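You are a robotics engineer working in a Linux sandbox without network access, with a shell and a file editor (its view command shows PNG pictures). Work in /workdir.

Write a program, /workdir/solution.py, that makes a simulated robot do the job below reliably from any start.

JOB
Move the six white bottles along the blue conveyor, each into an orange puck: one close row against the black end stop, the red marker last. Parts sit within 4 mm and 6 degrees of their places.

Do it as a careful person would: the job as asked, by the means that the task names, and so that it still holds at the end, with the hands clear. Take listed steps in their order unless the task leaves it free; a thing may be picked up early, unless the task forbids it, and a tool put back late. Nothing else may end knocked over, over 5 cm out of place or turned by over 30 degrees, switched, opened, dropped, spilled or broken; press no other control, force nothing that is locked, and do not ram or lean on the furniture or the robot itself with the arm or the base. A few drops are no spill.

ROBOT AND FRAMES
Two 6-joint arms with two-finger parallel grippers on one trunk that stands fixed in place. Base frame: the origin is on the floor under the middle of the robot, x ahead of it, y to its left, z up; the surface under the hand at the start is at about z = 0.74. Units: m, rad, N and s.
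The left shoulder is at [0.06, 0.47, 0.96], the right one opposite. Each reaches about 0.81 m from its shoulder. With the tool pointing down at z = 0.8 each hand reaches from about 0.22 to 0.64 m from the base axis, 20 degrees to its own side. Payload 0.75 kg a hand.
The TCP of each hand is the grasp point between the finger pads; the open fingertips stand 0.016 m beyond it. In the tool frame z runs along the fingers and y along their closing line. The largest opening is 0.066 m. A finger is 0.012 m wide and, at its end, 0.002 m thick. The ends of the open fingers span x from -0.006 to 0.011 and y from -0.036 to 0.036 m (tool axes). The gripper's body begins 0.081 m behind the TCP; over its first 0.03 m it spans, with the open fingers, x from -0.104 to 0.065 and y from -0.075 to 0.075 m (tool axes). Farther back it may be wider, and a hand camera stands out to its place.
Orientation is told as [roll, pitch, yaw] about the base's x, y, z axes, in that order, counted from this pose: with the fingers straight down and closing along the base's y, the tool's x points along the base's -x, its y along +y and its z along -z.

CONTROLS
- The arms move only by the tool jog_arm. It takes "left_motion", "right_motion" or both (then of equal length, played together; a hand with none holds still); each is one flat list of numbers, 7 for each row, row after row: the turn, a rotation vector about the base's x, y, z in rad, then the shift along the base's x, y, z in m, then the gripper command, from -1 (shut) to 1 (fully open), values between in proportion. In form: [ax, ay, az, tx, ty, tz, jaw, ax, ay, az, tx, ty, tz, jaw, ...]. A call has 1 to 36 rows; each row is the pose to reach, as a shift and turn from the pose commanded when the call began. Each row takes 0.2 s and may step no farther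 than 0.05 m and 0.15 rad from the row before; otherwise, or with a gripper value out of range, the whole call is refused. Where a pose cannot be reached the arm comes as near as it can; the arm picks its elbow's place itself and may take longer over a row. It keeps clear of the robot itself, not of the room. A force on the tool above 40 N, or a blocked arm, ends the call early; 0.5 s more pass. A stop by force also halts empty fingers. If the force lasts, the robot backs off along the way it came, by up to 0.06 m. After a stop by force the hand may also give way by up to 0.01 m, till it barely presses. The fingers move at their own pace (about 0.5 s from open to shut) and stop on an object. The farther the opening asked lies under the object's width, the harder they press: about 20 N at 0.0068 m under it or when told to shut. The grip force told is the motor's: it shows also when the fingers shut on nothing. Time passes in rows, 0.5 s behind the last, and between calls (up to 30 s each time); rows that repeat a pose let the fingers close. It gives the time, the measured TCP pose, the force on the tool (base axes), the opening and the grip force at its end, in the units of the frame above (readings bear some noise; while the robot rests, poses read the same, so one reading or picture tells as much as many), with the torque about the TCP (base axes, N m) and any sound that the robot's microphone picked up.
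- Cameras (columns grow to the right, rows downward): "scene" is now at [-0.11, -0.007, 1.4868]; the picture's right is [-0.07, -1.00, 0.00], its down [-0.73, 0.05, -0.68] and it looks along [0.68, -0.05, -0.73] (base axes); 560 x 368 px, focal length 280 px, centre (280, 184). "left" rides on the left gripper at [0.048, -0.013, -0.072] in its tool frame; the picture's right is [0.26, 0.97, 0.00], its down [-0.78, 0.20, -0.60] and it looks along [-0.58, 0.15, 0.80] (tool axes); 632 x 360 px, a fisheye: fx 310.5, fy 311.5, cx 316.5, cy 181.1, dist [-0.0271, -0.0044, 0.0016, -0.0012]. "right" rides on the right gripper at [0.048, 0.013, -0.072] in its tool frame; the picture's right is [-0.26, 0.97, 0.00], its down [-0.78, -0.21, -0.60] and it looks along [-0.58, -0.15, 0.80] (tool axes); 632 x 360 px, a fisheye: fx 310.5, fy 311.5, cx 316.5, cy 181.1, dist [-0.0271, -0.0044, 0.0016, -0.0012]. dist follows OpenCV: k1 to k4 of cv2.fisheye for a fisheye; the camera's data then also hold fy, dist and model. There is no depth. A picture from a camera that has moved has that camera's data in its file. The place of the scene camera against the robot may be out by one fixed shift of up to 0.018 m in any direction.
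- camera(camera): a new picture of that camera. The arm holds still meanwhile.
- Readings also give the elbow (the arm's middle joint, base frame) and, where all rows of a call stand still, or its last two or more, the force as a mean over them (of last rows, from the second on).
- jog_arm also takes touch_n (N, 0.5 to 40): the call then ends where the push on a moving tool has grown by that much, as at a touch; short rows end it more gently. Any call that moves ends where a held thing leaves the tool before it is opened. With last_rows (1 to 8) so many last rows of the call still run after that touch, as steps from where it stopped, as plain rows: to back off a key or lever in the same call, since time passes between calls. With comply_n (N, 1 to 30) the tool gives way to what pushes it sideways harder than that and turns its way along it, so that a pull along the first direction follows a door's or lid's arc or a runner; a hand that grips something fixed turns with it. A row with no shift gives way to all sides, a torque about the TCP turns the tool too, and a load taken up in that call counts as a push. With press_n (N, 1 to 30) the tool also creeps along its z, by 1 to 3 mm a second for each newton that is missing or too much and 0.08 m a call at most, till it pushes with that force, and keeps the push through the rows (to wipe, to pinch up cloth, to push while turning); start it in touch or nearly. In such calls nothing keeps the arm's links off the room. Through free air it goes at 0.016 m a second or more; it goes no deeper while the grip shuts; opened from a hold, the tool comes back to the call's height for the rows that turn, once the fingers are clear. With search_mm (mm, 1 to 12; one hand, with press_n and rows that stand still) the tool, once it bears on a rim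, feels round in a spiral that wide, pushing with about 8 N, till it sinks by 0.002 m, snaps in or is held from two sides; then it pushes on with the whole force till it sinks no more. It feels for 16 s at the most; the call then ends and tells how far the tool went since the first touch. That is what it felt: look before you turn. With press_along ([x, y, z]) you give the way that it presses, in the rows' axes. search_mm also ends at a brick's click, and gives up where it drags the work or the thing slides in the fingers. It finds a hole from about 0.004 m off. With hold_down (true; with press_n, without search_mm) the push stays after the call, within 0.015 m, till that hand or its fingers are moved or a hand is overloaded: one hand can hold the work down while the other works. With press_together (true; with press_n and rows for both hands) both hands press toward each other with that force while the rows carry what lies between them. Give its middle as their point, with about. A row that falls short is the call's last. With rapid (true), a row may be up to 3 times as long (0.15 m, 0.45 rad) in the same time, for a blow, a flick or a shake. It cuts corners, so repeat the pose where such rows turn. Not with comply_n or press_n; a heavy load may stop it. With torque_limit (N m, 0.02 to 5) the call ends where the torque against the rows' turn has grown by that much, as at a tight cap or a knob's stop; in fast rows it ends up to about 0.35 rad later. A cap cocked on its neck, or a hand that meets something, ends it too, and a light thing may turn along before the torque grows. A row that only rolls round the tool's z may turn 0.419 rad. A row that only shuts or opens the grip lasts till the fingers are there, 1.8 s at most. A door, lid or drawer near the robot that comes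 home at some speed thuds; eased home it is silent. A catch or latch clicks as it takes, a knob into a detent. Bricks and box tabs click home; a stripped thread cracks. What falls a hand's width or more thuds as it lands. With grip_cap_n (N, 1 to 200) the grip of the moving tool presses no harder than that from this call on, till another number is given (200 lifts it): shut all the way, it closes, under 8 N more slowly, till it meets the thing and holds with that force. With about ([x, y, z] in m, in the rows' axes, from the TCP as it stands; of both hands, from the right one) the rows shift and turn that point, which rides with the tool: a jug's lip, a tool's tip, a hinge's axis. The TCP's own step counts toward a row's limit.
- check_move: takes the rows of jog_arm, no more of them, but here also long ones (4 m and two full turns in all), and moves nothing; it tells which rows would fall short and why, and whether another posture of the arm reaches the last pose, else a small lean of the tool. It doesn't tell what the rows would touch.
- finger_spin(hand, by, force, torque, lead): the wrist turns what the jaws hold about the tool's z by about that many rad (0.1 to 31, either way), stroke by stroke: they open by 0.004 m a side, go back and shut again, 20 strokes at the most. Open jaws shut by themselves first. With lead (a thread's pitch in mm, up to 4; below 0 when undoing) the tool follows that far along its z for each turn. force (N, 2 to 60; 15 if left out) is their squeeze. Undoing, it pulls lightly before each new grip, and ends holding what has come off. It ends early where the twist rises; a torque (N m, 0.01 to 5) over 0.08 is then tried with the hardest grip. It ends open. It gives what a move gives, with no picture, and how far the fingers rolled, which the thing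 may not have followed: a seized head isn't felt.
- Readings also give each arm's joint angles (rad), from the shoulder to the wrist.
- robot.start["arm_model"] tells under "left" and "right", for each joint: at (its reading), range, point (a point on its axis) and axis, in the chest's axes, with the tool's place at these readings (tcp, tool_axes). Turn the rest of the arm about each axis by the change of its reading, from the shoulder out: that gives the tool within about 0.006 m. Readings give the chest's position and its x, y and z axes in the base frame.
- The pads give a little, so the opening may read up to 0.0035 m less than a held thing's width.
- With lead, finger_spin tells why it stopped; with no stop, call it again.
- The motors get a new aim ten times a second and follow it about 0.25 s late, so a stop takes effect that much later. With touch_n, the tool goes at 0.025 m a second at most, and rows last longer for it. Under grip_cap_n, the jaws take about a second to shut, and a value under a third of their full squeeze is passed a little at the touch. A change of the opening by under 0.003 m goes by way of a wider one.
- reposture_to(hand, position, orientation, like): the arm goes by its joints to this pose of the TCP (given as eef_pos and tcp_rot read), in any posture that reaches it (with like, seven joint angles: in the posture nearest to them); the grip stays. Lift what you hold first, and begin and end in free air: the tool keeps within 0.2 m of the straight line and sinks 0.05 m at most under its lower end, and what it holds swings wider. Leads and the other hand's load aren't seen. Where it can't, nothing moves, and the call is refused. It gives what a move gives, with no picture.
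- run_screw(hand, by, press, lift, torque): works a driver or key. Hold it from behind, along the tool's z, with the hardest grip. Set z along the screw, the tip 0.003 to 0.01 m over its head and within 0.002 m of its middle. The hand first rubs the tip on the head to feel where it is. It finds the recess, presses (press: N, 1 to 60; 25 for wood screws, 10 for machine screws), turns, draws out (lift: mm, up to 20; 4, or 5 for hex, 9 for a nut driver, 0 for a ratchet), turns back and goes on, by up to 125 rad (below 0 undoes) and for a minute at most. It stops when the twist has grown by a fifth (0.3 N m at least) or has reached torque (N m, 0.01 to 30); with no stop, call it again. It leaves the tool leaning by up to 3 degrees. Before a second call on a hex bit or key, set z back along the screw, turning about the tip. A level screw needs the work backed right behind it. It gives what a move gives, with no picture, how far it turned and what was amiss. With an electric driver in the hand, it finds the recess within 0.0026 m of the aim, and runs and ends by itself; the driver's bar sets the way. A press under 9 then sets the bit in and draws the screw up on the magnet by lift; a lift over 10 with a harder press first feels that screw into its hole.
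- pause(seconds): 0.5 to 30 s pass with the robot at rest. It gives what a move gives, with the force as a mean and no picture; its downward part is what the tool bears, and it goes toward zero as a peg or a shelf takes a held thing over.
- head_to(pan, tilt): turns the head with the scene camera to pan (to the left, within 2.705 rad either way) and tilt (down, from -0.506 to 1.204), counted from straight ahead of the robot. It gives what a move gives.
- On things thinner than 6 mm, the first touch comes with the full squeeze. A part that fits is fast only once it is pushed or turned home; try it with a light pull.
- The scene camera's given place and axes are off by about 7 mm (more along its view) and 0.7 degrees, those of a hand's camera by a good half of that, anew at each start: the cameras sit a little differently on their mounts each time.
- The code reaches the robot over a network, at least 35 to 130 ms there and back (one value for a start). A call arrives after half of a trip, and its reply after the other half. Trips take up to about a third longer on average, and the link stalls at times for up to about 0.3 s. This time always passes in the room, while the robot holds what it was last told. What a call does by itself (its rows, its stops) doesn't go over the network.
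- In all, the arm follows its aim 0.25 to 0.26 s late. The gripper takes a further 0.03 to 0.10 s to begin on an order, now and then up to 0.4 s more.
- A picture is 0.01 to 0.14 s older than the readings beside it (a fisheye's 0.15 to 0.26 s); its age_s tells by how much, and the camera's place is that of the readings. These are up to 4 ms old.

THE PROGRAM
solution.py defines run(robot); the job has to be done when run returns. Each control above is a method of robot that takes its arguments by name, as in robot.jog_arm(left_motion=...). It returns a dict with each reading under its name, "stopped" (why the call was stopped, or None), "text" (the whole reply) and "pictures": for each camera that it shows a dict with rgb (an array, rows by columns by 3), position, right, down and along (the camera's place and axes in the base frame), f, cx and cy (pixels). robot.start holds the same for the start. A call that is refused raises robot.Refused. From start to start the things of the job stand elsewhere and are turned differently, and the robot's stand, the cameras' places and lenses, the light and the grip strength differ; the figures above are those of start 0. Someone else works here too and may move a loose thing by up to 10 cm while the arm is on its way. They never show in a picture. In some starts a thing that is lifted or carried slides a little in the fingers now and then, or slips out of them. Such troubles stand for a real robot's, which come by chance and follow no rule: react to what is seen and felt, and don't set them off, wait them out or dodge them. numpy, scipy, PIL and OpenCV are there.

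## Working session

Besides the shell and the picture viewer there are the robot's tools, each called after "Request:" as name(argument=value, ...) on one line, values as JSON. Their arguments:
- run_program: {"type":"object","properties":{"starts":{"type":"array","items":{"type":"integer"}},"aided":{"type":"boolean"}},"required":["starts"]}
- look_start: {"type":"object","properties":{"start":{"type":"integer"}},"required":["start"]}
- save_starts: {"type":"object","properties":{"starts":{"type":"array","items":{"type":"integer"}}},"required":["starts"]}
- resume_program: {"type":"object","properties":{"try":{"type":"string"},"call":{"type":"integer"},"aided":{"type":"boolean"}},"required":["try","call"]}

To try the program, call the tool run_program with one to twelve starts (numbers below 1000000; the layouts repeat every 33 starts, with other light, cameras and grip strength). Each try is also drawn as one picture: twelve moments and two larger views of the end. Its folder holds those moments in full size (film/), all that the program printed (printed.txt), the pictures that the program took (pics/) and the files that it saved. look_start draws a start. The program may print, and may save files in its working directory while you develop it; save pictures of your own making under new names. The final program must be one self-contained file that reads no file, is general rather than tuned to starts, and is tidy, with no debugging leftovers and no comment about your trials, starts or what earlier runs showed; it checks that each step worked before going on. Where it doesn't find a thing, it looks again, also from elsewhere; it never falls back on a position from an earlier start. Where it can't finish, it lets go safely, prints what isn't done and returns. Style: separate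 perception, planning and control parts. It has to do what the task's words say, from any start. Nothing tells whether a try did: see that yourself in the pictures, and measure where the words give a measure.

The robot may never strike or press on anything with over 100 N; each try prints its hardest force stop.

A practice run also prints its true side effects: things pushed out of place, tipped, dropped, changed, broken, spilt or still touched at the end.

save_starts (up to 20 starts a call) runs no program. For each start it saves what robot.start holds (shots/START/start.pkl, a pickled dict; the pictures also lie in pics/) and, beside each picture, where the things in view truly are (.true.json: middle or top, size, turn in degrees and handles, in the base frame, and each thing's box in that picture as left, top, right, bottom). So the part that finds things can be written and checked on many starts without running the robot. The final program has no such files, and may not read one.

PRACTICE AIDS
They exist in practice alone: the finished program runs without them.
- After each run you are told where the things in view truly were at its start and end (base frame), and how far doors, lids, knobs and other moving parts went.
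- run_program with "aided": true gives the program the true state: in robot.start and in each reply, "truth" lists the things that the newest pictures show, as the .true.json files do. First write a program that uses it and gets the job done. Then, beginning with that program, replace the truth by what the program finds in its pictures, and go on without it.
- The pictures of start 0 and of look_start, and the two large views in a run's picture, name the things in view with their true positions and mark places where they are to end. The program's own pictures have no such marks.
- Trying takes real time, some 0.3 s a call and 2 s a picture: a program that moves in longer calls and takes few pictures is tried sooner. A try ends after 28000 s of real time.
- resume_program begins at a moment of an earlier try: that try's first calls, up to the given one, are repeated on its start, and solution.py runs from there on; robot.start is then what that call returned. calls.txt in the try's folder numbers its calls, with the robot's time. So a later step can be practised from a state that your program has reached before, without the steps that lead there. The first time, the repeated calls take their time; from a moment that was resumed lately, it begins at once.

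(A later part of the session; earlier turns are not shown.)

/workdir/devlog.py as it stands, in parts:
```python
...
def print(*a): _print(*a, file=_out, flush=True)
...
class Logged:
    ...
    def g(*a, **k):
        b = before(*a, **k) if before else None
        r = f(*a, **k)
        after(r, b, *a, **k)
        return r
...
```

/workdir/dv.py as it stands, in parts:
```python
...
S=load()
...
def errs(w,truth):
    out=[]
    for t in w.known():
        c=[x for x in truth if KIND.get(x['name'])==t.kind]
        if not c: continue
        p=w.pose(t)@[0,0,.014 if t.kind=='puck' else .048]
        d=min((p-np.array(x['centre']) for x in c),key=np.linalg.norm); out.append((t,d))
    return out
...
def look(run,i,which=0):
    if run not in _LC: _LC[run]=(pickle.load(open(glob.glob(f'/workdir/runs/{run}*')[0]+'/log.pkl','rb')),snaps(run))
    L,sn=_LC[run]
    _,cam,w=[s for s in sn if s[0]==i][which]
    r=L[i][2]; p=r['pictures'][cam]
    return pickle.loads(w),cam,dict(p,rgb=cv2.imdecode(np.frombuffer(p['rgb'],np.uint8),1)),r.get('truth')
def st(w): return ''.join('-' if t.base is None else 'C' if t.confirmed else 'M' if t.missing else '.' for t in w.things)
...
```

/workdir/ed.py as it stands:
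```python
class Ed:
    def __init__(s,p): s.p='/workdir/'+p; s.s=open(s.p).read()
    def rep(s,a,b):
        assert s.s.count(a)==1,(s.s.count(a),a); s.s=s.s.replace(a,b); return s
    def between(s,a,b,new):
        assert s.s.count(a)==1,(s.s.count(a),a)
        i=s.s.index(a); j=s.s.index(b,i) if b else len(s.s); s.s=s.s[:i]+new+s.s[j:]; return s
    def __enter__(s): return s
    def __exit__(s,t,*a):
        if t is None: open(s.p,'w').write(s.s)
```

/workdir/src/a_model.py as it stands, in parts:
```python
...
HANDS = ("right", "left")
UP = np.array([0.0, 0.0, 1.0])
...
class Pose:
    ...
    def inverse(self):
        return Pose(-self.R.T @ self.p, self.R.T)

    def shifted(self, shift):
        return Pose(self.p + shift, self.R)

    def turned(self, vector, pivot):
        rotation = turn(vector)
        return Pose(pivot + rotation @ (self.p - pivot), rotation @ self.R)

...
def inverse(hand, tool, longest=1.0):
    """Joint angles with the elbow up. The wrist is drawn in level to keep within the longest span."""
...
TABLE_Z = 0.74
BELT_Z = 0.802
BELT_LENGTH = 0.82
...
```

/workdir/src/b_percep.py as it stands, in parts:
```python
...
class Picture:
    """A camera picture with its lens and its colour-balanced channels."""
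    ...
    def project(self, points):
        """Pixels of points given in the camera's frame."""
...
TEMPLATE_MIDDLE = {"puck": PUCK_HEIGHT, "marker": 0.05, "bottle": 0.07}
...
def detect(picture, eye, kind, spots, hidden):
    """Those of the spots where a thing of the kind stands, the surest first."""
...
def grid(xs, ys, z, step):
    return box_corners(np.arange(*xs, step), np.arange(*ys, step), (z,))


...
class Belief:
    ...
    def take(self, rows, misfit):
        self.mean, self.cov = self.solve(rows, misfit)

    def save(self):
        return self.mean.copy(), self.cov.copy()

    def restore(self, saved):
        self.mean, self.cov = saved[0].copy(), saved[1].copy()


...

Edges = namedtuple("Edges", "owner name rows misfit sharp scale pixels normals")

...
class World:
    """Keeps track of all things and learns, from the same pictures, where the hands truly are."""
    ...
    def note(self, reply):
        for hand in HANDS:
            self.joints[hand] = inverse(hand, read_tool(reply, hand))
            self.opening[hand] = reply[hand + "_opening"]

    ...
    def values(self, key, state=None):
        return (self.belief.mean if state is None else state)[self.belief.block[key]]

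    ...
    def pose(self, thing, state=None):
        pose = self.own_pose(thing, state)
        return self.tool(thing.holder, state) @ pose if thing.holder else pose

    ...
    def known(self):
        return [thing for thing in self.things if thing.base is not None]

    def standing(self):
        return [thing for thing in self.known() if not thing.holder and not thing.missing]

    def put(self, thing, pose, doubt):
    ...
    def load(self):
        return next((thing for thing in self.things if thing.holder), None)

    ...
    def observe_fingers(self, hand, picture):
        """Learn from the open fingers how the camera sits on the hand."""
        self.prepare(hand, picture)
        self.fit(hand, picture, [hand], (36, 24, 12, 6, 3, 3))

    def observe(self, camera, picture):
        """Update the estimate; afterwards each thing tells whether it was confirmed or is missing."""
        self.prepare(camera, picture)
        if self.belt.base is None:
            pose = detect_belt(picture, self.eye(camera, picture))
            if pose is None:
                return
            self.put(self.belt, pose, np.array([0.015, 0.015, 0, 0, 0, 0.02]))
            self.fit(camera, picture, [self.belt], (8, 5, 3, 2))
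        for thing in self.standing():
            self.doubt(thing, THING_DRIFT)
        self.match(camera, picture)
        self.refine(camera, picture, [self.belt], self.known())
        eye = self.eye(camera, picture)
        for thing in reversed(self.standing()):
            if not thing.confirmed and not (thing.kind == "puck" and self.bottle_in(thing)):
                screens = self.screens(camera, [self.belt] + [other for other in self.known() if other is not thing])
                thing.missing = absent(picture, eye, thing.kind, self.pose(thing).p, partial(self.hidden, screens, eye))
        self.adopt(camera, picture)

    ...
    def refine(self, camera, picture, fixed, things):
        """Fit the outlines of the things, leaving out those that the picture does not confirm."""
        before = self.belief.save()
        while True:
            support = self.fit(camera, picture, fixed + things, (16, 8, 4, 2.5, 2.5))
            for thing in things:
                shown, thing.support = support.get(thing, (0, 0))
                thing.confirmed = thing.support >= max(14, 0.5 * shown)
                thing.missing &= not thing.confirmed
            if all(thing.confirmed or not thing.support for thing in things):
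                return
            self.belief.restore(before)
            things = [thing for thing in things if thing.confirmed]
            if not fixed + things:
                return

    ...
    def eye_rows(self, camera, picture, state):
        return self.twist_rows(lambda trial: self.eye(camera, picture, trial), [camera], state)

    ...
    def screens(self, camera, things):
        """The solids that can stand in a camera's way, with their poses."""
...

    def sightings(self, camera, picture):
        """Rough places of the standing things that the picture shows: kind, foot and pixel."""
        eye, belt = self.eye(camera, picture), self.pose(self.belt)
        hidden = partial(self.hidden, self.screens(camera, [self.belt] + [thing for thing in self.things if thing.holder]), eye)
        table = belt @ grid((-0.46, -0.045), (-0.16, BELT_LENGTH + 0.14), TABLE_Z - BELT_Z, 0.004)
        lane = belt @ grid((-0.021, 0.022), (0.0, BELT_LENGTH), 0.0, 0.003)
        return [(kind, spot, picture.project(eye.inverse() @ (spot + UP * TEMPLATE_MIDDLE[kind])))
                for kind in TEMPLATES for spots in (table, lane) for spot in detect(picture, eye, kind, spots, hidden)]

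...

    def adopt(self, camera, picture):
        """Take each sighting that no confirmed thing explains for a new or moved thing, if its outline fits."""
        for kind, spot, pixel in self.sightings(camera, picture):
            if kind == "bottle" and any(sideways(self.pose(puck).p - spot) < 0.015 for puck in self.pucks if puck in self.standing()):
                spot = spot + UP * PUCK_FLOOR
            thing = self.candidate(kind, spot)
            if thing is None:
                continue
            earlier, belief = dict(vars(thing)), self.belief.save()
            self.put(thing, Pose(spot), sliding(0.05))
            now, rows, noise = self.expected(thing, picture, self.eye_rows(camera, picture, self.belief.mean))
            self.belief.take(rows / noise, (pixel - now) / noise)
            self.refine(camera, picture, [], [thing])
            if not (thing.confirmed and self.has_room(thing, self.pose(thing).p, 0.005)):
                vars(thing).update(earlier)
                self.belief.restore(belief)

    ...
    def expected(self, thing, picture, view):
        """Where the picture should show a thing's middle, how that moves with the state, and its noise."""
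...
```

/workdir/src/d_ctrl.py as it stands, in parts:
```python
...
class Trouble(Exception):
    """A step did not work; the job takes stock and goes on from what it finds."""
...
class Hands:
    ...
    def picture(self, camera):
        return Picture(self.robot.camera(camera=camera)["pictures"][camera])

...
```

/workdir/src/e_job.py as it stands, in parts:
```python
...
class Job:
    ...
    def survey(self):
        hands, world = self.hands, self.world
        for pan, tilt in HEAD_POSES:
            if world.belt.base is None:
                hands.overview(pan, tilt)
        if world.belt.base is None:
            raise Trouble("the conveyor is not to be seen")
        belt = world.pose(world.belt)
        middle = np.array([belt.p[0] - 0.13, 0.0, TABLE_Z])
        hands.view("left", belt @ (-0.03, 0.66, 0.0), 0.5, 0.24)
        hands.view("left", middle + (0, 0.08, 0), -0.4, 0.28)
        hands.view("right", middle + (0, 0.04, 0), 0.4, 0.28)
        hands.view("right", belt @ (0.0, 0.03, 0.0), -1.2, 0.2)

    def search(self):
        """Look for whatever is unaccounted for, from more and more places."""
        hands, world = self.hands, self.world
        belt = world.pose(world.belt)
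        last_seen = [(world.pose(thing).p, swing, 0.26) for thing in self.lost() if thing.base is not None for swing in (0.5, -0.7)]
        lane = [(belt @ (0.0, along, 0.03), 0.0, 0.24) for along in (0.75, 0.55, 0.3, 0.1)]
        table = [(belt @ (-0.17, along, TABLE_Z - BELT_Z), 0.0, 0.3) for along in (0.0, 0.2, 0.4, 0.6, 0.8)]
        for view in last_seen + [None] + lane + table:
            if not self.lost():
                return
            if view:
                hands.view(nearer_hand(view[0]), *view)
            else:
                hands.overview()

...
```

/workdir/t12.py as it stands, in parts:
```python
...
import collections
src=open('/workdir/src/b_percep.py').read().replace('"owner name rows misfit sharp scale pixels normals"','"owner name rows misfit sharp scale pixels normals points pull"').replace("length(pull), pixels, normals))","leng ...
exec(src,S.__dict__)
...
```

```bash
cd /workdir && python3 - <<'E'
from ed import Ed
with Ed('src/b_percep.py') as e:
    e.rep('''        self.match(camera, picture)
        self.refine(camera, picture, [self.belt], self.known())
''','''        if camera in HANDS and camera not in self.aligned:
            if not self.align(camera, picture):
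                return
        else:
            self.match(camera, picture, self.sightings(camera, picture), self.loose())
            self.refine(camera, picture, [self.belt], self.known())
''')
    e.rep('''    def standing(self):
        return [thing for thing in self.known() if not thing.holder and not thing.missing]
''','''    def loose(self):
        return [thing for thing in self.known() if not thing.holder]

    def standing(self):
        return [thing for thing in self.loose() if not thing.missing]
''')
    e.rep('''            for thing in things:
                shown, thing.support''','''            for thing in fixed + things:
                shown, thing.support''')
    e.between("    def sightings(self, camera, picture):","    def adopt(self",'''    def sightings(self, camera, picture, slack=0.0):
        """Rough places of the standing things that the picture shows, if the belt is no more than the slack off."""
        eye, belt = self.eye(camera, picture), self.pose(self.belt)
        hidden = partial(self.hidden, self.screens(camera, [self.belt] + [thing for thing in self.things if thing.holder]), eye)
        table = belt @ grid((-0.46, slack - 0.045), (-0.16, BELT_LENGTH + 0.14), TABLE_Z - BELT_Z, 0.004)
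        lane = belt @ grid((-0.021 - slack, 0.022 + slack), (0.0, BELT_LENGTH + 0.03), 0.0, 0.003)
        return [Sighting(kind, spot, picture.project(eye.inverse() @ (spot + UP * TEMPLATE_MIDDLE[kind])))
                for kind in TEMPLATES for spots in (table, lane) for spot in detect(picture, eye, kind, spots, hidden)]

    def pairings(self, camera, picture, sightings, things):
        """Each thing with each sighting that may be it."""
        view, found = self.eye_rows(camera, picture, self.belief.mean), []
        for thing in things:
            near = [seen for seen in sightings
                    if seen.kind == thing.kind and np.all(np.abs(seen.foot - self.pose(thing).p) < (0.12, 0.12, 0.02))]
            if near:
                pixel, rows, noise = self.expected(thing, picture, view)
                spread = np.linalg.inv(rows @ self.belief.cov @ rows.T + noise ** 2 * np.eye(2))
                found += [Pairing((seen.pixel - pixel) @ spread @ (seen.pixel - pixel), thing, seen, rows / noise,
                                  (seen.pixel - pixel) / noise) for seen in near]
        return found

    def match(self, camera, picture, sightings, things, first=None):
        """Move the estimate to the sightings, the plainest first. Gives how well they agree."""
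        score = 0.0
        while True:
            likely = [first] if first else [pair for pair in self.pairings(camera, picture, sightings, things) if pair.surprise < 12]
            if not likely:
                return score
            pair, first = min(likely, key=lambda pair: pair.surprise + 4 * (pair.thing.kind == "bottle")), None
            self.belief.take(pair.rows, pair.misfit)
            things = [thing for thing in things if thing is not pair.thing]
            sightings = [seen for seen in sightings if seen is not pair.sighting]
            score += 1 - pair.surprise / 30

    def align(self, hand, picture):
        """Tie a hand's camera to what the scene camera has shown, trying each way to pair the things off."""
        sightings, before, trials = self.sightings(hand, picture, 0.08), self.belief.save(), []
        for first in self.pairings(hand, picture, sightings, self.loose()):
            if first.surprise < 25:
                trials.append((self.match(hand, picture, sightings, self.loose(), first), self.belief.save()))
                self.belief.restore(before)
        if trials:
            self.belief.restore(max(trials, key=lambda trial: trial[0])[1])
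            self.refine(hand, picture, [self.belt], self.known())
            confirmed = sum(thing.confirmed for thing in self.known())
            if self.belt.confirmed and confirmed >= max(3, len(sightings) / 2):
                self.aligned.add(hand)
                return True
        self.belief.restore(before)
        return False

''')
    e.rep('''Edges = namedtuple(''','''Sighting = namedtuple("Sighting", "kind foot pixel")
Pairing = namedtuple("Pairing", "surprise thing sighting rows misfit")
Edges = namedtuple(''')
with Ed('src/e_job.py') as e:
    e.between('''        hands.view("left", belt @ (-0.03, 0.66''',"    def search(self):",'''        for hand, side, own_end in (("left", 1, (belt @ (-0.03, 0.66, 0.0), 0.5, 0.24)), ("right", -1, (belt @ (0.0, 0.03, 0.0), -1.2, 0.2))):
            for along, swing in ((0.04, -0.4), (0.0, 0.2), (0.15, -0.8), (-0.08, -0.2)):
                if hand not in world.aligned:
                    hands.view(hand, middle + (0, side * along, 0), side * swing, 0.28)
            if hand not in world.aligned:
                raise Trouble(f"the {hand} camera and the scene camera do not agree")
            hands.view(hand, *own_end)

''')
    e.rep("middle = np.array([belt.p[0] - 0.13, 0.0, TABLE_Z])","middle = np.array([belt.p[0] - 0.13, 0.04, TABLE_Z])")
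with Ed('dv.py') as e:
    e.rep("    return pickle.loads(w),cam,","    w=pickle.loads(w)\n    if not hasattr(w,'aligned'): w.aligned={'left','right'}\n    return w,cam,")
E
cat > t19.py <<'E'
from dv import *
rng=np.random.default_rng(int(sys.argv[1]))
for run in sys.argv[3:]:
    L=pickle.load(open(glob.glob(f'/workdir/runs/{run}*')[0]+'/log.pkl','rb'))[:20]
    for n,k,r in L:
        if isinstance(r,dict):
            for p in (r.get('pictures') or {}).values(): p['rgb']=cv2.imdecode(np.frombuffer(p['rgb'],np.uint8),1)
    cams=[i for i,l in enumerate(L) if l[0]=='camera'][:5]
    w=S.World(L[0][2])
    for h in S.HANDS: w.observe_fingers(h,S.Picture(L[0][2]['pictures'][h]))
    out=run; t0=time.time()
    for i in [cams[k] for k in (0,2,1,3,4)]:
        w.note([l[2] for l in L[:i] if 'left_eef_pos' in l[2]][-1])
        cam=L[i][1]['camera']; d=L[i][2]['pictures'][cam]; pic=S.Picture(d)
        if cam=='scene':
            s=float(sys.argv[2]); g=pic.given_pose; pic.given_pose=g.turned(rng.normal(0,.012*s,3),g.p).shifted(rng.normal(0,.013*s,3))
        w.observe(cam,pic)
        if w.belt.base is None: out+=' NOBELT'; break
        e=np.array([d for t,d in errs(w,L[i][2]['truth']) if t.confirmed] or [[0,0,0]])
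        out+=' | %s%s%s %s'%(st(w),'b' if w.belt.confirmed else '!',len(w.aligned),(e.mean(0)[:2]*1000).round().astype(int).tolist())
    print(out,'%.0fs'%(time.time()-t0))
E
R="009_start0 009_start1 009_start2 009_start3 009_start6 009_start8 011_start5 011_start9 011_start12 011_start13 011_start14 011_start15 011_start16 011_start17"; python3 t19.py 0 0 $R > /tmp/a & python3 t19.py 1 1 $R > /tmp/b; wait; cat /tmp/a /tmp/b
```

```text
009_start0 | CCCCCCCCCCCCCb0 [3, -2] | C...C.C.C.CCCb1 [1, 2] | .......CCC.C.b1 [-5, 4] | ......CCCCC..b2 [-4, 3] | .............!2 [0, 0] 6s
009_start1 | CCCCCCCCCCCCCb0 [21, -4] | .C..CCC..CC.Cb1 [7, -1] | .......CC.C.Cb1 [8, 3] | .C..CCCCCCCCCb2 [4, 5] | .............b2 [0, 0] 6s
009_start2 | CCCCCCCCCCCCCb0 [10, 10] | CC.CCCCC.C.C.b1 [3, 7] | C......CCC.CCb1 [0, 7] | CC...CCCC....b2 [-2, 2] | .............b2 [0, 0] 7s
009_start3 | CCCCCCCCCCCCCb0 [32, 3] | .CCC..CCC...Cb1 [12, 2] | C......CCC.CCb1 [10, 4] | CCCC..CCC....b2 [4, -2] | .............b2 [0, 0] 6s
009_start6 | CCCCCCCCCCCCCb0 [-7, 2] | .CCCCCC..C.C.b1 [-4, -3] | ....C..CCCCCCb1 [-2, 1] | .C.CCCCCCC.C.b2 [-2, 3] | .............b2 [0, 0] 6s
009_start8 | CCCCCCCCCCCCCb0 [30, 5] | C.C.C.CC.C.C.b1 [11, 6] | .......C.CCCCb1 [8, 8] | C.....CC.C.CCb2 [6, 2] | .............b2 [0, 0] 6s
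011_start5 | CCCCCCCCCCCC-b0 [-13, 10] | CCCC.CCCC.C.-b1 [-10, -3] | C.C...CCCCC.-b1 [-8, 0] | CCCC..C.C..C-b2 [-4, -1] | ............-b2 [0, 0] 6s
011_start9 | CCCCCCCCCCCCCb0 [24, 9] | C.C..CC.CCC..b1 [9, 10] | .......CCCCC.b1 [8, 12] | C....CCC.C...b2 [2, 4] | ....C........b2 [0, 1] 6s
011_start12 | CCCCCCCCCCCCCb0 [6, 8] | ..CCC.C.CC.C.b1 [1, -4] | ..C....CCC.C.b1 [2, 0] | ..CCC.C....CCb2 [-1, -2] | .............b2 [0, 0] 6s
011_start13 | CCCCCCCCCCCC-b0 [42, 14] | .CCC.CC..C.C-b1 [24, 9] | .......CCCCC-b1 [20, 11] | ..CC.CCCCCCC-b2 [15, 6] | ............-b2 [0, 0] 6s
011_start14 | CCCCCCCCCCCCCb0 [8, 10] | CCCCCCCC..CCCb1 [6, 4] | .C.C...CCCC..b1 [4, 4] | CC.C.C.CC....b2 [2, 4] | ....C........b2 [5, 1] 7s
011_start15 | CCCCCCCCCCCCCb0 [15, 2] | CCCCCCCC.C..Cb1 [6, -4] | C....C.C.C.CCb1 [2, -2] | CCC..CCCC....b2 [-2, 0] | .............b2 [0, 0] 6s
011_start16 | CCCCCCCCCCCCCb0 [23, -8] | ...CC.C.CCC..b1 [4, -8] | .....C.CCCCC.b1 [6, -5] | .....CC..C.C.b2 [5, -7] | .............!2 [0, 0] 6s
011_start17 | CCCCCCCCCCCCCb0 [-5, 13] | .CC.CCC.C.C..b1 [-4, 0] | ...C..CCCCCCCb1 [-2, 3] | C..CCCC...C..b2 [-2, -1] | .............b2 [0, 0] 6s
009_start0 | CCCCCCCCCCCCCb0 [-21, 12] | C....CC..CCCCb1 [-7, 6] | .......CCCC..b1 [-13, 9] | ......CCC.CC.b2 [-10, 7] | .............!2 [0, 0] 6s
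009_start1 | CCCCCCCCCCCCCb0 [22, -5] | ..CC.CC..CC.Cb1 [8, -1] | .......CCC..Cb1 [9, 5] | ..CC.CCCCCCCCb2 [5, 5] | .............b2 [0, 0] 6s
009_start2 | CCCCCCCCCCCCCb0 [18, 3] | CCC.CCCC.C.C.b1 [6, 5] | C......CCC.CCb1 [3, 4] | CC...CCCC....b2 [0, 0] | .............b2 [0, 0] 7s
009_start3 | CCCCCCCCCCCCCb0 [40, 16] | ...CCCCC..C.Cb1 [17, 8] | C......C.CCCCb1 [13, 10] | C..CCCCC..C..b2 [6, 1] | .............b2 [0, 0] 6s
009_start6 | CCCCCCCCCCCCCb0 [12, -12] | .CCCCCC...C.Cb1 [3, -9] | ....C..CCCCCCb1 [4, -2] | .CC.CCCCC.C.Cb2 [4, -1] | .............b2 [0, 0] 7s
009_start8 | CCCCCCCCCCCC-b0 [84, 10] | CC..CC.C.C.C-b1 [33, 19] | .......CCCCC-b1 [23, 18] | C....C.C.CCC-b2 [16, 6] | ............-b2 [0, 0] 5s
011_start5 | CCCCCCCCCCCC-b0 [1, -9] | CC.CCCCCCC..-b1 [-6, -10] | C...C.CCCCC.-b1 [-4, -6] | CC.CC.C.C..C-b2 [0, -6] | ............-b2 [0, 0] 7s
011_start9 | CCCCCCCCCCCCCb0 [33, 10] | CC...CCCC.C..b1 [12, 10] | .......CCCCC.b1 [10, 12] | C....CC.CC...b2 [4, 4] | ....C........b2 [1, 1] 6s
011_start12 | CCCCCCCCCCCCCb0 [-19, 23] | ..CC.CCCC..C.b1 [-8, 2] | .....C.CCC.C.b1 [-7, 5] | ..CC.CC...CC.b2 [-8, 3] | .............b2 [0, 0] 6s
011_start13 | CCCCCCCCCCCC-b0 [54, 11] | ..CCCCC..CC.-b1 [28, 8] | .......CCCCC-b1 [23, 11] | ...CCCCCCCCC-b2 [17, 5] | ............-b2 [0, 0] 6s
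011_start14 | CCCCCCCCCCCCCb0 [-13, 6] | CCCCCCCCC.C.Cb1 [-3, 2] | ..C.C..CCC...b1 [-6, 0] | CCC.C..C.C...b2 [-4, 3] | ...C.........b2 [-3, 0] 6s
011_start15 | CCCCCCCCCCCCCb0 [8, 5] | CCCCCCC.CC..Cb1 [3, -2] | C.....C.CC.CCb1 [-1, -3] | CC..CCCCC....b2 [-5, 0] | .............b2 [0, 0] 6s
011_start16 | CCCCCCCCCCCCCb0 [13, -14] | ..C.C.C.CCC..b1 [2, -9] | .....C.CCCCC.b1 [4, -6] | .....CC.C..C.b2 [4, -8] | .............!2 [0, 0] 6s
011_start17 | CCCCCCCCCCCCCb0 [-9, -6] | .C.CCCCC...C.b1 [-6, -8] | ..C...CCCCCCCb1 [-3, -2] | C.CC.CC....C.b2 [-2, -5] | .............b2 [0, 0] 6s
```

```bash
cd /workdir && ls && wc -l src/*.py devlog.py && cat build.sh
```

```text
__pycache__
an1.py
an2.py
an3.py
an4.py
an5.py
an6.py
an7.py
an8.py
build.sh
devlog.py
dv.py
ed.py
exp1.py
exp2.py
exp3.py
geo.py
jl.py
pics
runs
shots
snap.py
solution.py
src
src_008
src_009
start0
t1.py
t10.py
t11.py
t12.py
t13.py
t14.py
t15.py
t16.py
t17.py
t18.py
t19.py
t2.py
t3.py
t4.py
t5.py
t6.py
t7.py
t8.py
t9.py
tr.py
v
  189 src/a_model.py
  752 src/b_percep.py
  316 src/c_plan.py
  311 src/d_ctrl.py
  172 src/e_job.py
   72 devlog.py
 1812 total
cd /workdir; if [ "$1" = final ]; then cat src/[a-e]_*.py > solution.py; else cat src/[a-e]_*.py devlog.py > solution.py; fi; python3 -m py_compile solution.py; wc -l solution.py
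```

```bash
cd /workdir && cat src/a_model.py
```

```text
"""Build a close row of bottles in pucks against the conveyor's end stop, the red marker last."""
from collections import namedtuple
from functools import partial

import cv2
import numpy as np
from scipy.ndimage import gaussian_filter1d, map_coordinates
from scipy.spatial import ConvexHull
from scipy.spatial.transform import Rotation

# ======================================================================================
# Geometry: poses, the arms' kinematics and the shapes of the things
# ======================================================================================

HANDS = ("right", "left")
UP = np.array([0.0, 0.0, 1.0])


def turn(vector):
    return cv2.Rodrigues(np.asarray(vector, float))[0]


def turn_vector(matrix):
    return Rotation.from_matrix(matrix).as_rotvec()


def about_y(angle):
    c, s = np.cos(angle), np.sin(angle)
    return np.array([[c, 0, s], [0, 1, 0], [-s, 0, c]])


def about_z(angle):
    c, s = np.cos(angle), np.sin(angle)
    return np.array([[c, -s, 0], [s, c, 0], [0, 0, 1]])


def length(vector):
    return np.linalg.norm(vector, axis=-1)


def sideways(vector):
    return length(vector[..., :2])


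def unit(vector):
    return vector / np.maximum(length(vector), 1e-12)[..., None]


class Pose:
    """A rigid placement. `a @ b` chains poses, `a @ points` carries points."""

    def __init__(self, p=(0, 0, 0), R=None):
        self.p = np.array(p, float)
        self.R = np.eye(3) if R is None else R

    def __matmul__(self, other):
        if isinstance(other, Pose):
            return Pose(self.p + self.R @ other.p, self.R @ other.R)
        return np.asarray(other, float) @ self.R.T + self.p

    def inverse(self):
        return Pose(-self.R.T @ self.p, self.R.T)

    def shifted(self, shift):
        return Pose(self.p + shift, self.R)

    def turned(self, vector, pivot):
        rotation = turn(vector)
        return Pose(pivot + rotation @ (self.p - pivot), rotation @ self.R)

    def toward(self, other, share):
        return Pose(self.p + share * (other.p - self.p), turn(share * self.turn_to(other)) @ self.R)

    def turn_to(self, other):
        return turn_vector(other.R @ self.R.T)

    def lean(self):
        return float(np.arccos(np.clip(self.R[2, 2], -1, 1)))


class Solid:
    """A convex body, for telling what hides what."""

    def __init__(self, corners):
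        self.planes = np.unique(ConvexHull(corners).equations.round(7), axis=0)

    def blocks(self, eye, points):
        """Which of the sight lines from the eye to the points pass through the body."""
        slope = (points - eye) @ self.planes[:, :3].T
        reach = -(self.planes[:, :3] @ eye + self.planes[:, 3]) / np.where(slope == 0, 1e-12, slope)
        enter = np.where(slope < 0, reach, 0.0).max(axis=1)
        return enter < np.where(slope >= 0, reach, 1.0).min(axis=1).clip(max=1.0)


def box_corners(xs, ys, zs):
    return np.array([(x, y, z) for x in xs for y in ys for z in zs])


def ring(radius, z, angles):
    return np.stack([radius * np.cos(angles), radius * np.sin(angles), np.full(np.shape(angles), z)], -1)


def prism(radius, low, high):
    angles = np.linspace(0, 2 * np.pi, 12, endpoint=False)
    return Solid(np.vstack([ring(radius, low, angles), ring(radius, high, angles)]))


SHOULDER = {"left": np.array([0.06, 0.47, 0.96]), "right": np.array([0.06, -0.47, 0.96])}
UPPER_ARM = np.array([0.05955, 0.0, 0.3])
FOREARM = 0.3
WRIST_TO_TCP = 0.19974
ELBOW_OFFSET = np.arctan2(UPPER_ARM[0], UPPER_ARM[2])
TOOL_DOWN = np.diag([-1.0, 1.0, -1.0])
MAX_OPENING = 0.066


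def links(hand, q):
    """Poses of the upper arm, the forearm and the tool."""
    upper = Pose(SHOULDER[hand], about_z(q[0]) @ about_y(q[1]))
    fore = Pose(upper @ UPPER_ARM, upper.R @ about_y(q[2]))
    R = fore.R @ about_z(q[3]) @ about_y(q[4]) @ about_z(q[5])
    return upper, fore, Pose(fore.p + FOREARM * fore.R[:, 2] + WRIST_TO_TCP * R[:, 2], R)


def forward(hand, q):
    return links(hand, q)[2]


def inverse(hand, tool, longest=1.0):
    """Joint angles with the elbow up. The wrist is drawn in level to keep within the longest span."""
    wrist = tool.p - WRIST_TO_TCP * tool.R[:, 2] - SHOULDER[hand]
    wrist[:2] *= min(1.0, np.sqrt(max(longest ** 2 - wrist[2] ** 2, 0.01)) / sideways(wrist))
    span, upper = length(wrist), length(UPPER_ARM)
    lift = np.arccos(np.clip((upper ** 2 + span ** 2 - FOREARM ** 2) / (2 * upper * span), -1, 1))
    bend = np.arccos(np.clip((span ** 2 - upper ** 2 - FOREARM ** 2) / (2 * upper * FOREARM), -1, 1))
    q0 = np.arctan2(wrist[1], wrist[0])
    q1 = np.arctan2(length(wrist[:2]), wrist[2]) - lift - ELBOW_OFFSET
    q2 = bend + ELBOW_OFFSET
    M = (about_z(q0) @ about_y(q1 + q2)).T @ tool.R
    return np.array([q0, q1, q2, np.arctan2(M[1, 2], M[0, 2]), np.arccos(np.clip(M[2, 2], -1, 1)),
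                     np.arctan2(M[2, 1], -M[2, 0])])


def tool_axes(heading, tilt):
    """Fingers closing level; they point down, swung out by tilt toward the heading."""
    return about_z(heading) @ about_y(-tilt) @ TOOL_DOWN


def read_tool(reply, hand):
    R = Rotation.from_euler("xyz", reply[hand + "_tcp_rot"]).as_matrix() @ TOOL_DOWN
    return Pose(reply[hand + "_eef_pos"], R)


# The finger on the tool's +y side, y counted from half the opening.
PAD = np.array([0.0029, 0.0, 0.011])
FINGER_BACK = np.array([[-0.0021, -0.0003, 0.016], [-0.0244, 0.0055, -0.05]])
FINGER_END = np.array([[-0.0021, -0.0003, 0.016], [0.0078, -0.0003, 0.016]])
FINGER_FRONT = np.array([[0.0078, 0.0007, 0.016], [0.0195, 0.0235, -0.04]])
FINGER_CORNERS = np.vstack([box_corners((-0.003, 0.009), (-0.001, 0.002), (0.0165,)),
                            box_corners((-0.025, 0.021), (0.004, 0.025), (-0.04,))])
KNUCKLE_CORNERS = np.vstack([box_corners((-0.025, 0.022), (0.003, 0.032), (-0.036,)),
                             box_corners((-0.028, 0.028), (0.004, 0.034), (-0.046, -0.08))])
BODY_CORNERS = box_corners((-0.104, 0.065), (-0.075, 0.075), (-0.081, -0.111))

TABLE_Z = 0.74
BELT_Z = 0.802
BELT_LENGTH = 0.82
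BELT_HALF_WIDTH = 0.028
FRAME_HALF_WIDTH = 0.036
RAIL_INNER, RAIL_OUTER, RAIL_FOOT, RAIL_TOP = 0.027, 0.0325, 0.004, 0.013
STOP_THICKNESS, STOP_GAP, STOP_HEIGHT = 0.012, 0.0035, 0.0352

PUCK_RADIUS, PUCK_HOLE, PUCK_HEIGHT, PUCK_FLOOR = 0.025, 0.0185, 0.028, 0.006
BOTTLE_RADIUS, LABEL_LOW, LABEL_HIGH = 0.0175, 0.0075, 0.0683
CAP_RADIUS, CAP_LOW, BOTTLE_HEIGHT = 0.014, 0.0817, 0.0964
STEM_RADIUS, MARKER_HEIGHT = 0.012, 0.096
BOTTLES = 6

# Each kind of thing as a stack of cylinders: radius, foot, top.
SHAPES = {
    "puck": [(PUCK_RADIUS, 0.0, PUCK_HEIGHT)],
    "bottle": [(BOTTLE_RADIUS, 0.0, LABEL_HIGH), (CAP_RADIUS, CAP_LOW, BOTTLE_HEIGHT)],
    "marker": [(PUCK_RADIUS, 0.0, PUCK_HEIGHT), (STEM_RADIUS, PUCK_HEIGHT, MARKER_HEIGHT)],
}


def slot(index):
    """How far upstream of the stop the middle of a piece of the close row lies, with a hair's gap before each."""
    return PUCK_RADIUS + 0.0008 + index * (2 * PUCK_RADIUS + 0.00035)
```

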